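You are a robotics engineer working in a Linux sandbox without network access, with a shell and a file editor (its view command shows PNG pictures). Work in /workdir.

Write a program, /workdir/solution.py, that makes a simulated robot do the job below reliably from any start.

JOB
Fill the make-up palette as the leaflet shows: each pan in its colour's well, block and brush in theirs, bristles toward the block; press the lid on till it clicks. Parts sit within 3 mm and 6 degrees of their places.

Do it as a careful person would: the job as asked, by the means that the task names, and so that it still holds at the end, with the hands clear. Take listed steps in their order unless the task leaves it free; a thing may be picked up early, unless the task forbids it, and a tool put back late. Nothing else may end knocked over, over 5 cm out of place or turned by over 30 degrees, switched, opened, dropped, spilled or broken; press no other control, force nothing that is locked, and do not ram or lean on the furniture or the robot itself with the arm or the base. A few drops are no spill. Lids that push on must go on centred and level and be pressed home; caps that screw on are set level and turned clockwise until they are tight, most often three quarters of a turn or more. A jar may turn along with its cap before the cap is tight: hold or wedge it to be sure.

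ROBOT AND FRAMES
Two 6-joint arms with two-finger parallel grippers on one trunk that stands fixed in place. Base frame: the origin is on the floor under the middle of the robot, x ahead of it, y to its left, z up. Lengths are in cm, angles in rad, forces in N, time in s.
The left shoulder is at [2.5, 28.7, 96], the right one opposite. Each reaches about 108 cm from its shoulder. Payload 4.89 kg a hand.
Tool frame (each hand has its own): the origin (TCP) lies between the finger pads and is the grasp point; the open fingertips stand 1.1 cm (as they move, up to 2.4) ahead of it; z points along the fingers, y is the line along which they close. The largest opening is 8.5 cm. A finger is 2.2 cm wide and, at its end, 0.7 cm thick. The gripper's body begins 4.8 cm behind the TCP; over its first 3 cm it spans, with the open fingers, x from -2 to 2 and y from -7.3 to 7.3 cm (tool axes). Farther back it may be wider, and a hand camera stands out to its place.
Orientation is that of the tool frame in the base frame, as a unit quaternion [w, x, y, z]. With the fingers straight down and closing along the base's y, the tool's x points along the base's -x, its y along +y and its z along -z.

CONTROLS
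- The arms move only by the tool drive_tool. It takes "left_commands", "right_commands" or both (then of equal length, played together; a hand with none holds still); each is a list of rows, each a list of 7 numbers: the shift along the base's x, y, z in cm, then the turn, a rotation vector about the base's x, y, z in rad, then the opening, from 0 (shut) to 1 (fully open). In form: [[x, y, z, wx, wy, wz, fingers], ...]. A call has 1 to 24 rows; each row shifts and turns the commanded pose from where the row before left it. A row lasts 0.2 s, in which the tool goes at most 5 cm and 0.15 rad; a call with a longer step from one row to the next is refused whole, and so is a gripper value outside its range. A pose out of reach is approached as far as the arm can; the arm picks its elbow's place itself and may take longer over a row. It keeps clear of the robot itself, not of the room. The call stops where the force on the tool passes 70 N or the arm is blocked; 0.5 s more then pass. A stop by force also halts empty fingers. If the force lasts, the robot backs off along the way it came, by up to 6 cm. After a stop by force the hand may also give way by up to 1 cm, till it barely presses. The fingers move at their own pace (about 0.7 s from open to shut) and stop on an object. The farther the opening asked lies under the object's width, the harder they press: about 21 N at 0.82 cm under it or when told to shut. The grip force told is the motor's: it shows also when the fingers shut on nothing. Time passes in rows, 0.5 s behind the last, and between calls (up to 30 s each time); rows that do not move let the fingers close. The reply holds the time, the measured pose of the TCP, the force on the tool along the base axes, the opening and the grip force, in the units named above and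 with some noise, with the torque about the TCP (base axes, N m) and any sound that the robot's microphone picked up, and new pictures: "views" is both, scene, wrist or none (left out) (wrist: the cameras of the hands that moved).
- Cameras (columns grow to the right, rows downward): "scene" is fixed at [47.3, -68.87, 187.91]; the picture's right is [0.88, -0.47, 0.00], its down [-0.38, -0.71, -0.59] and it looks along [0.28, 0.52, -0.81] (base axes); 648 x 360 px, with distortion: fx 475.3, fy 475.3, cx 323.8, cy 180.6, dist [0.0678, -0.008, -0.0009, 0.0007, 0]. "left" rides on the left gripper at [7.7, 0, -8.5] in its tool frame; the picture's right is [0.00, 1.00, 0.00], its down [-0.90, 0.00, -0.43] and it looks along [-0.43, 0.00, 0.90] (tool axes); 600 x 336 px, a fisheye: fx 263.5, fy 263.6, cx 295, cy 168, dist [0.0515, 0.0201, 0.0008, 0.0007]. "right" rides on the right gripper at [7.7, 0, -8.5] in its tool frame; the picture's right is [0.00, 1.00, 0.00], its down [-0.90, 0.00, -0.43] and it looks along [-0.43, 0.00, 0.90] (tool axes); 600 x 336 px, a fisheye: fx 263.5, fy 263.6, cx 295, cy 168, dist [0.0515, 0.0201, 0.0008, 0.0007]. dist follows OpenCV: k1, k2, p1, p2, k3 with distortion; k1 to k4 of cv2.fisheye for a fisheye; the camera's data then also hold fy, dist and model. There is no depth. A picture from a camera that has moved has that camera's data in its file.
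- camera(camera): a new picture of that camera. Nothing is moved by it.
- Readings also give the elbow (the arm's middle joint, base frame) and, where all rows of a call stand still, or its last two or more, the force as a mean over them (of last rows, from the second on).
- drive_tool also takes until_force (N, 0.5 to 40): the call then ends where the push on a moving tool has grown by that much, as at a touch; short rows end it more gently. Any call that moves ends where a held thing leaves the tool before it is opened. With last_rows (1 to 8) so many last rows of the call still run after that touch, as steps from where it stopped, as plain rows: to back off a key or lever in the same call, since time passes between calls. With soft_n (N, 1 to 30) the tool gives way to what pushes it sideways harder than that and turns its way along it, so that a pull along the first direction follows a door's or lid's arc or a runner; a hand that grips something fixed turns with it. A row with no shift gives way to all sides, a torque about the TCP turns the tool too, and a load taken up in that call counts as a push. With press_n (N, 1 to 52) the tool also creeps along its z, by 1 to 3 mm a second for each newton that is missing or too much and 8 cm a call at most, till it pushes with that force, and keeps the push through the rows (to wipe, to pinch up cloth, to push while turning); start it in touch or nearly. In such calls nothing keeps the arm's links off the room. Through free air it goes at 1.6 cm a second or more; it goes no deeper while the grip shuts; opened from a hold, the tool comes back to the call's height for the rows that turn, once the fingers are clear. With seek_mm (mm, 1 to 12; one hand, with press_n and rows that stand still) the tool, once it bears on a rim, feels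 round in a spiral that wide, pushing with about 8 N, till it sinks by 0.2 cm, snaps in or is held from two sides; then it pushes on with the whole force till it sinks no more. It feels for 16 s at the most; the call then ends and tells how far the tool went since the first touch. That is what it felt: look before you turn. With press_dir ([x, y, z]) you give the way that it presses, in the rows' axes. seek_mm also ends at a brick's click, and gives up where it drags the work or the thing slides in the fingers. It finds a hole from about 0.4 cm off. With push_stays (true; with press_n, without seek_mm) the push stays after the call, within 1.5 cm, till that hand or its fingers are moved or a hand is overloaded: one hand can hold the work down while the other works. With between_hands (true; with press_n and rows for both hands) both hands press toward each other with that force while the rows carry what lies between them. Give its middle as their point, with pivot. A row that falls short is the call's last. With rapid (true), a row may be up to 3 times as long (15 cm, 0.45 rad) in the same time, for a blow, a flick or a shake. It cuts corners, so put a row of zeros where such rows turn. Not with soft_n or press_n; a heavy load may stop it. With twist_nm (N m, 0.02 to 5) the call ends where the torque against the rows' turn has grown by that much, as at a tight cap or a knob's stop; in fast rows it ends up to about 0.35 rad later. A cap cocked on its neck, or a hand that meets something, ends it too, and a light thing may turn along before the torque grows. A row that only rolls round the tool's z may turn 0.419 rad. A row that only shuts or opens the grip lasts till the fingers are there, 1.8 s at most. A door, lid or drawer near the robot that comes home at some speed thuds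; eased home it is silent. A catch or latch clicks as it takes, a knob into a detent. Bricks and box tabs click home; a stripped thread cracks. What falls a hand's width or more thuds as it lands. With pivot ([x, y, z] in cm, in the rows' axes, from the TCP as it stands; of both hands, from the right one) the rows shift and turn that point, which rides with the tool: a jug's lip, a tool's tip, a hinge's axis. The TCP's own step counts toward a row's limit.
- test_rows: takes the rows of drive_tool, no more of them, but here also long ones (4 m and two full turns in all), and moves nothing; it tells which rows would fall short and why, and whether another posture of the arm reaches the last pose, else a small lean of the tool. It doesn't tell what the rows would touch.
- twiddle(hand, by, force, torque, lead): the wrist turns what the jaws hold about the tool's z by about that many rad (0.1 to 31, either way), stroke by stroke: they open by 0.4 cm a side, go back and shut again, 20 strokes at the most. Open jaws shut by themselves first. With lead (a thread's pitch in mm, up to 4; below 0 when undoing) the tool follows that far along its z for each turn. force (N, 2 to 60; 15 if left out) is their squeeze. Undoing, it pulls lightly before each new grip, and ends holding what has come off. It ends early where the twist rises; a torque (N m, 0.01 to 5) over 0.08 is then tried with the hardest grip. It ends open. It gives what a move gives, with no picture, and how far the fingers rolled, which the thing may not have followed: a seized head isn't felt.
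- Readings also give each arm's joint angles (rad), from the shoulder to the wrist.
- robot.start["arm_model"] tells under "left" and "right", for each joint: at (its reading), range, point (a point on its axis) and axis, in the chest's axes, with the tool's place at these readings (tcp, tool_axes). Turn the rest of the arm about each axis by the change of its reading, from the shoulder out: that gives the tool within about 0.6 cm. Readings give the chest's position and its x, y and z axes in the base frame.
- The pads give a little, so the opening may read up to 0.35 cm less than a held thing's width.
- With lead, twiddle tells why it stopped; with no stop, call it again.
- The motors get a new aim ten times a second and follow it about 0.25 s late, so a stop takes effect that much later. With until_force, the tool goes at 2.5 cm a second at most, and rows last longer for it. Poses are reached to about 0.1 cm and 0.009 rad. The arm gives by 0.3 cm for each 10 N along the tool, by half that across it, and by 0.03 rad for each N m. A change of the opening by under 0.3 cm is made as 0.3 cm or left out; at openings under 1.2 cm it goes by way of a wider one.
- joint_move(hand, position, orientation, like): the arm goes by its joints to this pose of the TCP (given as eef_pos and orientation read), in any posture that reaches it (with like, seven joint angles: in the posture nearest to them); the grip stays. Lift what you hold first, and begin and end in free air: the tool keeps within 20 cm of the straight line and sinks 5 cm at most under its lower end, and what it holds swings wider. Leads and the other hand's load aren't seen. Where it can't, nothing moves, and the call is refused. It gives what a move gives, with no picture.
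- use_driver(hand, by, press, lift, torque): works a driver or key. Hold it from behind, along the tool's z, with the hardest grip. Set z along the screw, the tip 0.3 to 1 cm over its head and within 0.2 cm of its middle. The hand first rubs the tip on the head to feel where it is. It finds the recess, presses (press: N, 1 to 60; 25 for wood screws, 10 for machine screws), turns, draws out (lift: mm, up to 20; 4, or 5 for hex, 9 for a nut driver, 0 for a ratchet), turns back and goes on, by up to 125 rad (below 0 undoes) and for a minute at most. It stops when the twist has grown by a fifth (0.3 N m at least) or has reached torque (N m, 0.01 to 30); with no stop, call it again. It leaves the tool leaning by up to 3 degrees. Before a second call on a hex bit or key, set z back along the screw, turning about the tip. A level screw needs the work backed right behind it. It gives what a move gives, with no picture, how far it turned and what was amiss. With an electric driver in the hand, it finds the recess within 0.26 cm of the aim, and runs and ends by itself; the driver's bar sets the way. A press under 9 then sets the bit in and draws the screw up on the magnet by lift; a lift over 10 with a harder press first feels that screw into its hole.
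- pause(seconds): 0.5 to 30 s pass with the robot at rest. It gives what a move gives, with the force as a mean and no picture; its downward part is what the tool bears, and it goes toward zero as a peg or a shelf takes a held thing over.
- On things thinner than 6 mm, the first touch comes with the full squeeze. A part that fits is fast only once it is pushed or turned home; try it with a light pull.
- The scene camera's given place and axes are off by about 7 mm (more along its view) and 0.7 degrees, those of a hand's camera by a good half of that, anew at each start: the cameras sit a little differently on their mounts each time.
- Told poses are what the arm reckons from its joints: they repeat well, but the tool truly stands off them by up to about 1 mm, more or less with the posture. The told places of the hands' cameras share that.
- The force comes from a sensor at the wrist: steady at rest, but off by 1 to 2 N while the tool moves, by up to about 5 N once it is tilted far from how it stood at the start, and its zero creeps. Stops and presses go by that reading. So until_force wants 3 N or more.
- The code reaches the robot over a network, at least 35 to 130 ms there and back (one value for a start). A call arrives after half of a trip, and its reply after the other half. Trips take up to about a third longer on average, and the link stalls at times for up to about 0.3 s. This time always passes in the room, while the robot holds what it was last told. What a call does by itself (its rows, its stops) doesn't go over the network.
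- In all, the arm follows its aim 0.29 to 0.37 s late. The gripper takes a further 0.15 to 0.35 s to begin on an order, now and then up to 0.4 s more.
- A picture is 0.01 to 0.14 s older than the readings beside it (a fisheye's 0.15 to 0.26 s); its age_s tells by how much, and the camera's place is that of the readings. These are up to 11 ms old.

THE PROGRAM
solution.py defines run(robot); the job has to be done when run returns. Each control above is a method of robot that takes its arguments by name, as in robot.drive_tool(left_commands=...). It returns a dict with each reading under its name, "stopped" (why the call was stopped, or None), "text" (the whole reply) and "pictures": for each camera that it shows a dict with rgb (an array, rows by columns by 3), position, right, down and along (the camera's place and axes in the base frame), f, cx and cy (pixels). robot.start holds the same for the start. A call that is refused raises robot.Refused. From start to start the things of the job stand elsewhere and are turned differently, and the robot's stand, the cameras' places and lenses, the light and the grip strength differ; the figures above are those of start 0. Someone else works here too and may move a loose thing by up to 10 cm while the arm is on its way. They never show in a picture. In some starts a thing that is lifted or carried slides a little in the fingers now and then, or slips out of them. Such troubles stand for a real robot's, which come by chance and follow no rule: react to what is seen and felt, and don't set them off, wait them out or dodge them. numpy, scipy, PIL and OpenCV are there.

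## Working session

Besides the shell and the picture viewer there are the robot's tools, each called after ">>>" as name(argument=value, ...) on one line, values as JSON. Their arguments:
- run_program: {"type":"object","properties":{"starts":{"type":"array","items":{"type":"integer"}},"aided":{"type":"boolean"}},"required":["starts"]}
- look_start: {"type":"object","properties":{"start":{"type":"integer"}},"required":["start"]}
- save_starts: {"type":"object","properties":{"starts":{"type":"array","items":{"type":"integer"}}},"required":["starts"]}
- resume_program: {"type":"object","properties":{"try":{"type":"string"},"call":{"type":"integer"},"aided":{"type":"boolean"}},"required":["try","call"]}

Start 0 reads:
time_s: 0.0
left_eef_pos: [53.89, 15.45, 107.27]
left_orientation: [0.001, 0.0, 1.0, 0.0]
left_contact_force: [0.0, 0.0, 0.0]
left_torque: [0.0, 0.0, 0.0]
left_finger_gap: 8.52
left_finger_force: 0.0
left_joint angles: [0.258, 0.105, 0.0, 1.641, 1.747, 1.571, 0.258]
left_elbow: [10.1, 40.19, 138.29]
right_eef_pos: [51.85, -29.2, 106.08]
right_orientation: [0.0, 0.0, 1.0, 0.0]
right_contact_force: [0.0, 0.0, 0.0]
right_torque: [0.0, 0.0, 0.0]
right_finger_gap: 8.52
right_finger_force: 0.1
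right_joint angles: [-0.012, -0.063, 0.0, 1.843, 1.78, 1.571, -0.012]
right_elbow: [3.39, -41.31, 138.39]
chest position: [-0.01, 0.01, 95.99]
chest axes: [[1.0, 0.0, 0.0], [0.0, 1.0, 0.0], [0.0, 0.0, 1.0]]
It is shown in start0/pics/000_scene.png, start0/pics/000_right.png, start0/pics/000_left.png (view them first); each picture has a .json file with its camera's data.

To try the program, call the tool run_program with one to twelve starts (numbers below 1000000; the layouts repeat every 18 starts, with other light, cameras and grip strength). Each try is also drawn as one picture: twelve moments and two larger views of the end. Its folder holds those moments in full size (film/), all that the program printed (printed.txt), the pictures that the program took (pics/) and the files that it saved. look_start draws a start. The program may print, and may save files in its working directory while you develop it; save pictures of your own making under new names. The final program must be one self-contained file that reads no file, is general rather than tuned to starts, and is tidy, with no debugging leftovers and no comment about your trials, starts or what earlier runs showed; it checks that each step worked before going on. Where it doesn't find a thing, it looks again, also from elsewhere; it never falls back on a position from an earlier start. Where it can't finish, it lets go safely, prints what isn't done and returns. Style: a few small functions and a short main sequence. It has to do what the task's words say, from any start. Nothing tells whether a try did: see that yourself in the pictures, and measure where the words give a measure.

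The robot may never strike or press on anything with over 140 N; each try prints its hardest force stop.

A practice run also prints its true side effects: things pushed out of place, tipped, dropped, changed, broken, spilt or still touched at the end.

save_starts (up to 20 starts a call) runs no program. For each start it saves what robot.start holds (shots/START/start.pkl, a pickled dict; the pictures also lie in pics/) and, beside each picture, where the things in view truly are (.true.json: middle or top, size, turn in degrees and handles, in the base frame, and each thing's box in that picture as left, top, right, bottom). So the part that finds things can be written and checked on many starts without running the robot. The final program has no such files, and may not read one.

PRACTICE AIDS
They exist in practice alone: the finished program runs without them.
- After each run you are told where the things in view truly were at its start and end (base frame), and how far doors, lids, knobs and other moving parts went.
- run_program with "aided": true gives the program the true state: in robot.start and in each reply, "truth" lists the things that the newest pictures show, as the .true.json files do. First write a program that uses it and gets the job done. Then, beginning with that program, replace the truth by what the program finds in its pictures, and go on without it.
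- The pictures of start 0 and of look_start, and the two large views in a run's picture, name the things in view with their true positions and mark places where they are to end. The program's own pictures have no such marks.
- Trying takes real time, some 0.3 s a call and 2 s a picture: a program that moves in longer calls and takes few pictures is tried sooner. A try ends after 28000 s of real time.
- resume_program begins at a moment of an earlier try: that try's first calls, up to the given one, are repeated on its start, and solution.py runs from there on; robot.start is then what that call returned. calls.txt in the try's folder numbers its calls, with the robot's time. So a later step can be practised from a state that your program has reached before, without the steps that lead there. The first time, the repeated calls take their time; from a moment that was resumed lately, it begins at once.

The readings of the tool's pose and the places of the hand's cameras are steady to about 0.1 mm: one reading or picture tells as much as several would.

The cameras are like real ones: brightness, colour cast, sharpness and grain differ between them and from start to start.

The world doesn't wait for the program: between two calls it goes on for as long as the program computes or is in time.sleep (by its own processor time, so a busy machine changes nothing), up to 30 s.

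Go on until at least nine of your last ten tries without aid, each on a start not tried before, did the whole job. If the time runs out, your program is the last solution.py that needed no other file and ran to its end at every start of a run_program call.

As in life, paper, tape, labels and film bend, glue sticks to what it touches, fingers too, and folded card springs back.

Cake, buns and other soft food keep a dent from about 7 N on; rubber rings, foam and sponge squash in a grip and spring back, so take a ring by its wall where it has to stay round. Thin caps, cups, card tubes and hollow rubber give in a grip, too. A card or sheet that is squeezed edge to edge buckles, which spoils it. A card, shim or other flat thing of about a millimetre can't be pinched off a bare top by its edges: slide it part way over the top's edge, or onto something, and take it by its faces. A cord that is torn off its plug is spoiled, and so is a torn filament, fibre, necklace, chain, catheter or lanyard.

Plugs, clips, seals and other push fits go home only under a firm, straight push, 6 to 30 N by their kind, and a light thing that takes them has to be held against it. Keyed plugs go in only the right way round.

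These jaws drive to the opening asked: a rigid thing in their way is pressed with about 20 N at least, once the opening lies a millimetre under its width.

```bash
cd /workdir; ls -laR . | head -50; cat start0/pics/*.json; nproc; free -g
```

```text
.:
total 16
drwxr-xr-x  4 agent agent 4096 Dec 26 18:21 .
drwxr-xr-x 22 root  root  4096 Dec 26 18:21 ..
drwxr-xr-x  2 agent agent 4096 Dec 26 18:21 pics
drwxr-xr-x  3 agent agent 4096 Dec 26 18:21 start0

./pics:
total 8
drwxr-xr-x 2 agent agent 4096 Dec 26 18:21 .
drwxr-xr-x 4 agent agent 4096 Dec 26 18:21 ..

./start0:
total 12
drwxr-xr-x 3 agent agent 4096 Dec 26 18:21 .
drwxr-xr-x 4 agent agent 4096 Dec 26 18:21 ..
drwxr-xr-x 2 agent agent 4096 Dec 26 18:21 pics

./start0/pics:
total 892
drwxr-xr-x 2 agent agent   4096 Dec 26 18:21 .
drwxr-xr-x 3 agent agent   4096 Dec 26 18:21 ..
-rw-r--r-- 1 agent agent    268 Jan  1  1970 000_left.json
-rw-r--r-- 1 agent agent 245296 Jan  1  1970 000_left.png
-rw-r--r-- 1 agent agent    267 Jan  1  1970 000_right.json
-rw-r--r-- 1 agent agent 265265 Jan  1  1970 000_right.png
-rw-r--r-- 1 agent agent    272 Jan  1  1970 000_scene.json
-rw-r--r-- 1 agent agent 377824 Jan  1  1970 000_scene.png
{"position": [46.1, 15.53, 115.72], "right": [-0.0007, 1.0, -0.0004], "down": [0.9028, 0.0008, 0.4302], "along": [0.4302, -0.0001, -0.9028], "f": 263.5, "cx": 295.0, "cy": 168.0, "fy": 263.6, "dist": [0.0515, 0.0201, 0.0008, 0.0007], "model": "fisheye", "age_s": 0.17}{"position": [44.25, -29.13, 114.43], "right": [0.0, 1.0, -0.0007], "down": [0.9031, 0.0003, 0.4294], "along": [0.4294, -0.0007, -0.9031], "f": 263.5, "cx": 295.0, "cy": 168.0, "fy": 263.6, "dist": [0.0515, 0.0201, 0.0008, 0.0007], "model": "fisheye", "age_s": 0.233}{"position": [47.3, -68.87, 187.91], "right": [0.8842, -0.4672, 0.0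], "down": [-0.3774, -0.7143, -0.5893], "along": [0.2753, 0.521, -0.8079], "f": 475.3, "cx": 323.8, "cy": 180.6, "fy": 475.3, "dist": [0.0678, -0.008, -0.0009, 0.0007, 0], "model": "radial", "age_s": 0.11}2
               total        used        free      shared  buff/cache   available
Mem:               3           0           3           0           0           3
Swap:              0           0           0
```

View /workdir/start0/pics/000_scene.png

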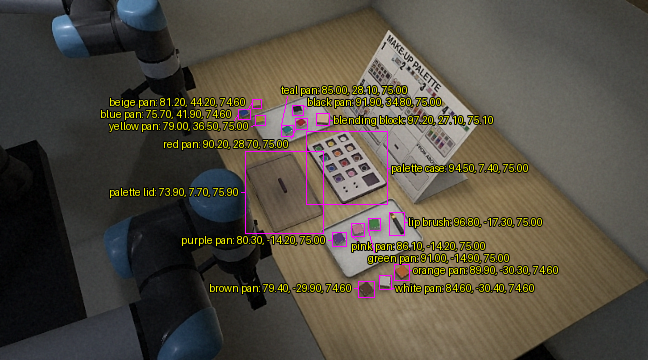

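View /workdir/start0/pics/000_right.png

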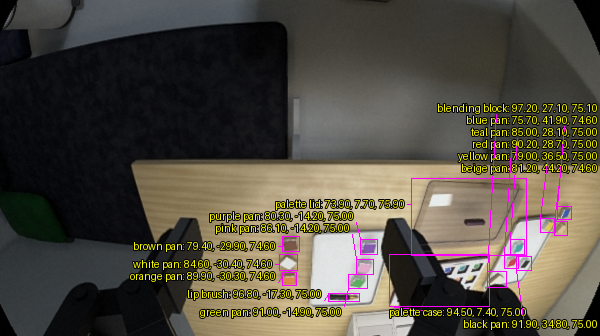

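View /workdir/start0/pics/000_left.png

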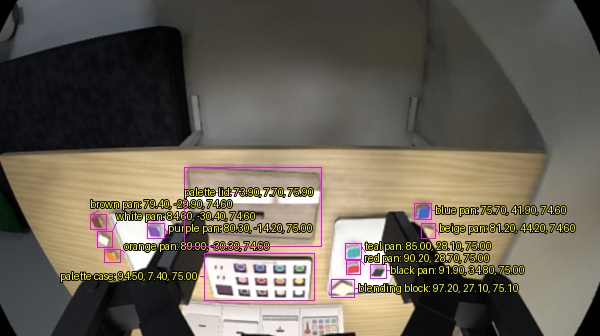

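>>> save_starts(starts=[0,1,2,3,4,5,6,7,8,9,10,11,12,13,14,15,16,17])

```text
shots/0: start.pkl, pics/000_scene.true.json, pics/000_right.true.json, pics/000_left.true.json
shots/1: start.pkl, pics/000_scene.true.json, pics/000_right.true.json, pics/000_left.true.json
shots/2: start.pkl, pics/000_scene.true.json, pics/000_right.true.json, pics/000_left.true.json
shots/3: start.pkl, pics/000_scene.true.json, pics/000_right.true.json, pics/000_left.true.json
shots/4: start.pkl, pics/000_scene.true.json, pics/000_right.true.json, pics/000_left.true.json
shots/5: start.pkl, pics/000_scene.true.json, pics/000_right.true.json, pics/000_left.true.json
shots/6: start.pkl, pics/000_scene.true.json, pics/000_right.true.json, pics/000_left.true.json
shots/7: start.pkl, pics/000_scene.true.json, pics/000_right.true.json, pics/000_left.true.json
shots/8: start.pkl, pics/000_scene.true.json, pics/000_right.true.json, pics/000_left.true.json
shots/9: start.pkl, pics/000_scene.true.json, pics/000_right.true.json, pics/000_left.true.json
shots/10: start.pkl, pics/000_scene.true.json, pics/000_right.true.json, pics/000_left.true.json
shots/11: start.pkl, pics/000_scene.true.json, pics/000_right.true.json, pics/000_left.true.json
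shots/12: start.pkl, pics/000_scene.true.json, pics/000_right.true.json, pics/000_left.true.json
shots/13: start.pkl, pics/000_scene.true.json, pics/000_right.true.json, pics/000_left.true.json
shots/14: start.pkl, pics/000_scene.true.json, pics/000_right.true.json, pics/000_left.true.json
shots/15: start.pkl, pics/000_scene.true.json, pics/000_right.true.json, pics/000_left.true.json
shots/16: start.pkl, pics/000_scene.true.json, pics/000_right.true.json, pics/000_left.true.json
shots/17: start.pkl, pics/000_scene.true.json, pics/000_right.true.json, pics/000_left.true.json
```

```bash
cd /workdir; ls shots/0/pics; cat shots/0/pics/000_scene.true.json; echo; python3 -c "
import pickle
d=pickle.load(open('shots/0/start.pkl','rb'))
for k,v in d.items():
    if k=='pictures':
        for c,p in v.items(): print(c,{a:(b if a!='rgb' else b.shape) for a,b in p.items()})
    else: print(k,v)
"; python3 -c "import cv2,scipy,numpy,sys;print(cv2.__version__,scipy.__version__,numpy.__version__,sys.version)"; pip list 2>/dev/null
```

```text
000_left.json
000_left.png
000_left.true.json
000_right.json
000_right.png
000_right.true.json
000_scene.json
000_scene.png
000_scene.true.json
{"time_s": 0.0, "things": [{"name": "palette case", "centre": [94.5, 7.4, 75.0], "size": [24.4, 15.2, 2.0], "yaw": -91.0, "tilt": 0, "foot_top_z": [74.0, 76.0], "box": [306, 131, 387, 204]}, {"name": "white pan", "centre": [84.6, -30.4, 74.6], "size": [2.8, 2.8, 1.3], "yaw": 144.0, "tilt": 0, "foot_top_z": [74.0, 75.3], "box": [379, 275, 391, 289]}, {"name": "beige pan", "centre": [81.2, 44.2, 74.6], "size": [2.8, 2.8, 1.3], "yaw": -21.0, "tilt": 0, "foot_top_z": [74.0, 75.3], "box": [252, 99, 261, 108]}, {"name": "brown pan", "centre": [79.4, -29.9, 74.6], "size": [2.8, 2.8, 1.3], "yaw": -173.0, "tilt":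 0, "foot_top_z": [74.0, 75.3], "box": [358, 281, 374, 297]}, {"name": "black pan", "centre": [91.9, 34.8, 75.0], "size": [2.8, 2.8, 1.3], "yaw": -103.0, "tilt": 0, "foot_top_z": [74.4, 75.7], "box": [292, 105, 303, 115]}, {"name": "yellow pan", "centre": [79.0, 36.5, 75.0], "size": [2.8, 2.8, 1.3], "yaw": 167.0, "tilt": 0, "foot_top_z": [74.4, 75.7], "box": [255, 115, 265, 125]}, {"name": "orange pan", "centre": [89.9, -30.3, 74.6], "size": [2.8, 2.8, 1.3], "yaw": -83.0, "tilt": 0, "foot_top_z": [74.0, 75.3], "box": [394, 264, 409, 280]}, {"name": "red pan", "centre": [90.2, 28.7, 75.0], "size": [2.8, 2.8, 1.3], "yaw": -170.0, "tilt": 0, "foot_top_z": [74.4, 75.7], "box": [295, 118, 307, 129]}, {"name": "pink pan", "centre": [86.1, -14.2, 75.0], "size": [2.8, 2.8, 1.3], "yaw": -100.0, "tilt": 0, "foot_top_z": [74.4, 75.7], "box": [351, 223, 364, 236]}, {"name": "green pan", "centre": [91.0, -14.9, 75.0], "size": [2.8, 2.8, 1.3], "yaw": 160.0, "tilt": 0, "foot_top_z": [74.4, 75.7], "box": [368, 218, 380, 230]}, {"name": "teal pan", "centre": [85.0, 28.1, 75.0], "size": [2.8, 2.8, 1.3], "yaw": 99.0, "tilt": 0, "foot_top_z": [74.4, 75.7], "box": [281, 125, 293, 136]}, {"name": "blue pan", "centre": [75.7, 41.9, 74.6], "size": [2.8, 2.8, 1.3], "yaw": 95.0, "tilt": 0, "foot_top_z": [74.0, 75.3], "box": [238, 109, 250, 119]}, {"name": "purple pan", "centre": [80.3, -14.2, 75.0], "size": [2.8, 2.8, 1.3], "yaw": -91.0, "tilt": 0, "foot_top_z": [74.4, 75.7], "box": [332, 232, 346, 246]}, {"name": "blending block", "centre": [97.2, 27.1, 75.1], "size": [4.0, 4.0, 1.5], "yaw": -35.0, "tilt": 0, "foot_top_z": [74.4, 75.9], "box": [316, 113, 329, 125]}, {"name": "lip brush", "centre": [96.8, -17.3, 75.0], "size": [1.0, 7.2, 1.2], "yaw": -6.0, "tilt": 0, "foot_top_z": [74.4, 75.6], "box":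 [389, 212, 404, 235]}, {"name": "palette lid", "centre": [73.9, 7.7, 75.9], "size": [24.4, 15.2, 3.8], "yaw": -93.0, "tilt": 0, "foot_top_z": [74.0, 77.8], "box": [245, 151, 323, 233]}]}
stopped None
text time_s: 0.0
left_eef_pos: [53.89, 15.45, 107.27]
left_orientation: [0.001, 0.0, 1.0, 0.0]
left_contact_force: [0.0, 0.0, 0.0]
left_torque: [0.0, 0.0, 0.0]
left_finger_gap: 8.52
left_finger_force: 0.0
left_joint angles: [0.258, 0.105, 0.0, 1.641, 1.747, 1.571, 0.258]
left_elbow: [10.1, 40.19, 138.29]
right_eef_pos: [51.85, -29.2, 106.08]
right_orientation: [0.0, 0.0, 1.0, 0.0]
right_contact_force: [0.0, 0.0, 0.0]
right_torque: [0.0, 0.0, 0.0]
right_finger_gap: 8.52
right_finger_force: 0.1
right_joint angles: [-0.012, -0.063, 0.0, 1.843, 1.78, 1.571, -0.012]
right_elbow: [3.39, -41.31, 138.39]
chest position: [-0.01, 0.01, 95.99]
chest axes: [[1.0, 0.0, 0.0], [0.0, 1.0, 0.0], [0.0, 0.0, 1.0]]
time_s 0.0
left_eef_pos [53.89, 15.45, 107.27]
left_orientation [0.001, 0.0, 1.0, 0.0]
left_contact_force [0.0, 0.0, 0.0]
left_torque [0.0, 0.0, 0.0]
left_finger_gap 8.52
left_finger_force 0.0
left_joint angles [0.258, 0.105, 0.0, 1.641, 1.747, 1.571, 0.258]
left_elbow [10.1, 40.19, 138.29]
right_eef_pos [51.85, -29.2, 106.08]
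right_orientation [0.0, 0.0, 1.0, 0.0]
right_contact_force [0.0, 0.0, 0.0]
right_torque [0.0, 0.0, 0.0]
right_finger_gap 8.52
right_finger_force 0.1
right_joint angles [-0.012, -0.063, 0.0, 1.843, 1.78, 1.571, -0.012]
right_elbow [3.39, -41.31, 138.39]
chest position [-0.01, 0.01, 95.99]
chest axes [[1.0, 0.0, 0.0], [0.0, 1.0, 0.0], [0.0, 0.0, 1.0]]
scene {'position': array([ 47.3 , -68.87, 187.91]), 'right': array([ 0.8842, -0.4672,  0.    ]), 'down': array([-0.3774, -0.7143, -0.5893]), 'along': array([ 0.2753,  0.521 , -0.8079]), 'f': 475.3, 'cx': 323.8, 'cy': 180.6, 'fy': 475.3, 'dist': array([ 0.0678, -0.008 , -0.0009,  0.0007,  0.    ]), 'model': 'radial', 'age_s': 0.11, 'rgb': (360, 648, 3)}
right {'position': array([ 44.25, -29.13, 114.43]), 'right': array([ 0.e+00,  1.e+00, -7.e-04]), 'down': array([9.031e-01, 3.000e-04, 4.294e-01]), 'along': array([ 4.294e-01, -7.000e-04, -9.031e-01]), 'f': 263.5, 'cx': 295.0, 'cy': 168.0, 'fy': 263.6, 'dist': array([0.0515, 0.0201, 0.0008, 0.0007]), 'model': 'fisheye', 'age_s': 0.233, 'rgb': (336, 600, 3)}
left {'position': array([ 46.1 ,  15.53, 115.72]), 'right': array([-7.e-04,  1.e+00, -4.e-04]), 'down': array([9.028e-01, 8.000e-04, 4.302e-01]), 'along': array([ 4.302e-01, -1.000e-04, -9.028e-01]), 'f': 263.5, 'cx': 295.0, 'cy': 168.0, 'fy': 263.6, 'dist': array([0.0515, 0.0201, 0.0008, 0.0007]), 'model': 'fisheye', 'age_s': 0.17, 'rgb': (336, 600, 3)}
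arm_model {'left': {'at': [0.25883, 0.10507, 0.0, 1.64043, 1.74655, 1.5708, 0.25901], 'range': [[-2.96706, 2.96706], [-1.65806, 1.95477], [0.0, 0.0], [0.03491, 2.86234], [-1.15192, 4.76475], [-2.96706, 2.96706], [-3.05433, 3.05433]], 'point': [[6.0, 42.0, 0.0], [2.47, 28.66, 0.0], [2.47, 28.66, 0.0], [10.13, 40.18, 42.27], [47.45, 30.31, 35.45], [44.2, 18.03, 35.45], [53.87, 15.47, 25.46]], 'axis': [[0.0, 0.0, -1.0], [0.2559, 0.9667, 0.0], [0.0, 0.0, 0.0], [0.2559, 0.9667, 0.0], [-0.2559, -0.9667, 0.0], [0.9667, -0.2559, 0.001], [-0.0009, 0.0003, 1.0]], 'slides': [False, False, False, False, False, False, False], 'tcp': [53.89, 15.46, 11.26], 'tool_axes': [[-1.0, -0.0003, -0.0009], [-0.0003, 1.0, -0.0003], [0.0009, -0.0003, -1.0]]}, 'right': {'at': [-0.01274, -0.06248, 0.0, 1.84237, 1.77971, 1.57132, -0.01222], 'range': [[-2.96706, 2.96706], [-1.65806, 1.95477], [0.0, 0.0], [0.03491, 2.86234], [-1.15192, 4.76475], [-2.96706, 2.96706], [-3.05433, 3.05433]], 'point': [[6.0, -42.0, 0.0], [6.18, -28.2, 0.0], [6.18, -28.2, 0.0], [3.36, -41.27, 42.42], [41.7, -41.75, 34.28], [41.86, -29.05, 34.28], [51.86, -29.19, 24.28]], 'axis': [[0.0, 0.0, 1.0], [0.0127, 0.9999, 0.0], [0.0, 0.0, 0.0], [0.0127, 0.9999, 0.0], [-0.0127, -0.9999, 0.0], [-0.9999, 0.0127, 0.0002], [-0.0003, -0.0005, -1.0]], 'slides': [False, False, False, False, False, False, False], 'tcp': [51.85, -29.19, 10.07], 'tool_axes': [[-1.0, 0.0005, 0.0003], [0.0005, 1.0, -0.0005], [-0.0003, -0.0005, -1.0]]}}
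4.12.0 1.16.1 2.3.5 3.13.15 (main, Aug  5 2026, 12:25:43) [GCC 15.3.0]
```

```bash
cd /workdir; mkdir -p tmp; python3 -c "
import pickle,numpy as np,cv2
ims=[]
for s in range(18):
    d=pickle.load(open(f'shots/{s}/start.pkl','rb'))
    im=d['pictures']['scene']['rgb']
    print(s,im.shape,d['pictures']['scene']['position'],d['left_eef_pos'],d['right_eef_pos'],d['chest position'])
    c=np.zeros((360,648,3),np.uint8); h,w=im.shape[:2]; c[:min(h,360),:min(w,648)]=im[:360,:648]
    cv2.putText(c,str(s),(5,25),0,0.8,(255,255,0),2)
    ims.append(c)
for k in range(3):
    g=np.vstack([np.hstack(ims[k*6+2*i:k*6+2*i+2]) for i in range(3)])
    cv2.imwrite(f'tmp/scenes{k}.png',g[:,:,::-1])
"
```

```text
0 (360, 648, 3) [ 47.3  -68.87 187.91] [53.89, 15.45, 107.27] [51.85, -29.2, 106.08] [-0.01, 0.01, 95.99]
1 (360, 648, 3) [ 56.7  -48.82 158.07] [65.71, 9.07, 99.51] [60.21, -34.59, 100.73] [0.01, -0.0, 96.0]
2 (360, 648, 3) [ 41.58  66.64 149.52] [53.32, 17.23, 102.45] [68.52, -38.7, 106.05] [-0.01, -0.0, 96.0]
3 (360, 648, 3) [ 54.07   1.82 179.58] [62.56, 29.97, 108.06] [64.31, -32.6, 108.51] [0.01, 0.01, 96.02]
4 (360, 648, 3) [ 54.   -32.91 164.38] [54.74, 33.43, 108.51] [52.72, -18.98, 105.95] [0.01, -0.0, 96.01]
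5 (360, 648, 3) [ 53.07 -35.94 163.85] [57.85, 24.4, 105.64] [54.64, -23.59, 102.81] [0.01, -0.03, 95.97]
6 (360, 648, 3) [ 49.28  59.31 157.6 ] [54.72, 12.28, 102.57] [56.18, -35.61, 100.38] [0.01, 0.01, 96.0]
7 (360, 648, 3) [ 43.36  59.87 163.07] [50.16, 25.01, 105.9] [66.62, -33.51, 103.95] [-0.01, 0.0, 96.0]
8 (360, 648, 3) [ 44.06 -57.28 194.01] [65.77, 25.92, 100.63] [58.68, -29.82, 107.95] [0.0, 0.01, 96.01]
9 (360, 648, 3) [ 32.81 -35.78 174.54] [40.92, 57.99, 97.84] [69.45, -38.41, 99.69] [0.0, 0.0, 96.0]
10 (360, 648, 3) [ 53.62  71.65 158.94] [60.27, 29.95, 98.56] [52.13, -20.55, 103.54] [0.0, 0.03, 95.99]
11 (360, 648, 3) [ 41.9  -22.11 167.34] [68.27, 40.01, 98.53] [57.26, -25.26, 99.72] [0.0, 0.01, 95.98]
12 (360, 648, 3) [ 35.3  -30.88 163.81] [66.97, 28.34, 106.48] [62.9, -34.14, 102.76] [-0.0, 0.0, 96.01]
13 (360, 648, 3) [ 59.72  59.49 161.39] [60.18, 23.73, 99.75] [58.53, -36.81, 106.83] [-0.0, 0.0, 96.01]
14 (360, 648, 3) [ 38.   -61.31 181.1 ] [62.24, 25.27, 99.29] [60.01, -25.24, 101.91] [-0.01, -0.01, 95.99]
15 (360, 648, 3) [ 52.99  19.18 181.23] [69.78, 27.21, 101.35] [57.25, -23.54, 107.1] [-0.01, 0.0, 96.02]
16 (360, 648, 3) [ 38.78  47.85 211.82] [64.4, 25.47, 100.48] [50.15, -25.04, 107.5] [0.0, 0.01, 95.99]
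17 (360, 648, 3) [ 53.69  17.97 173.66] [59.61, 24.1, 104.13] [59.68, -26.42, 107.57] [0.0, -0.01, 96.0]
```

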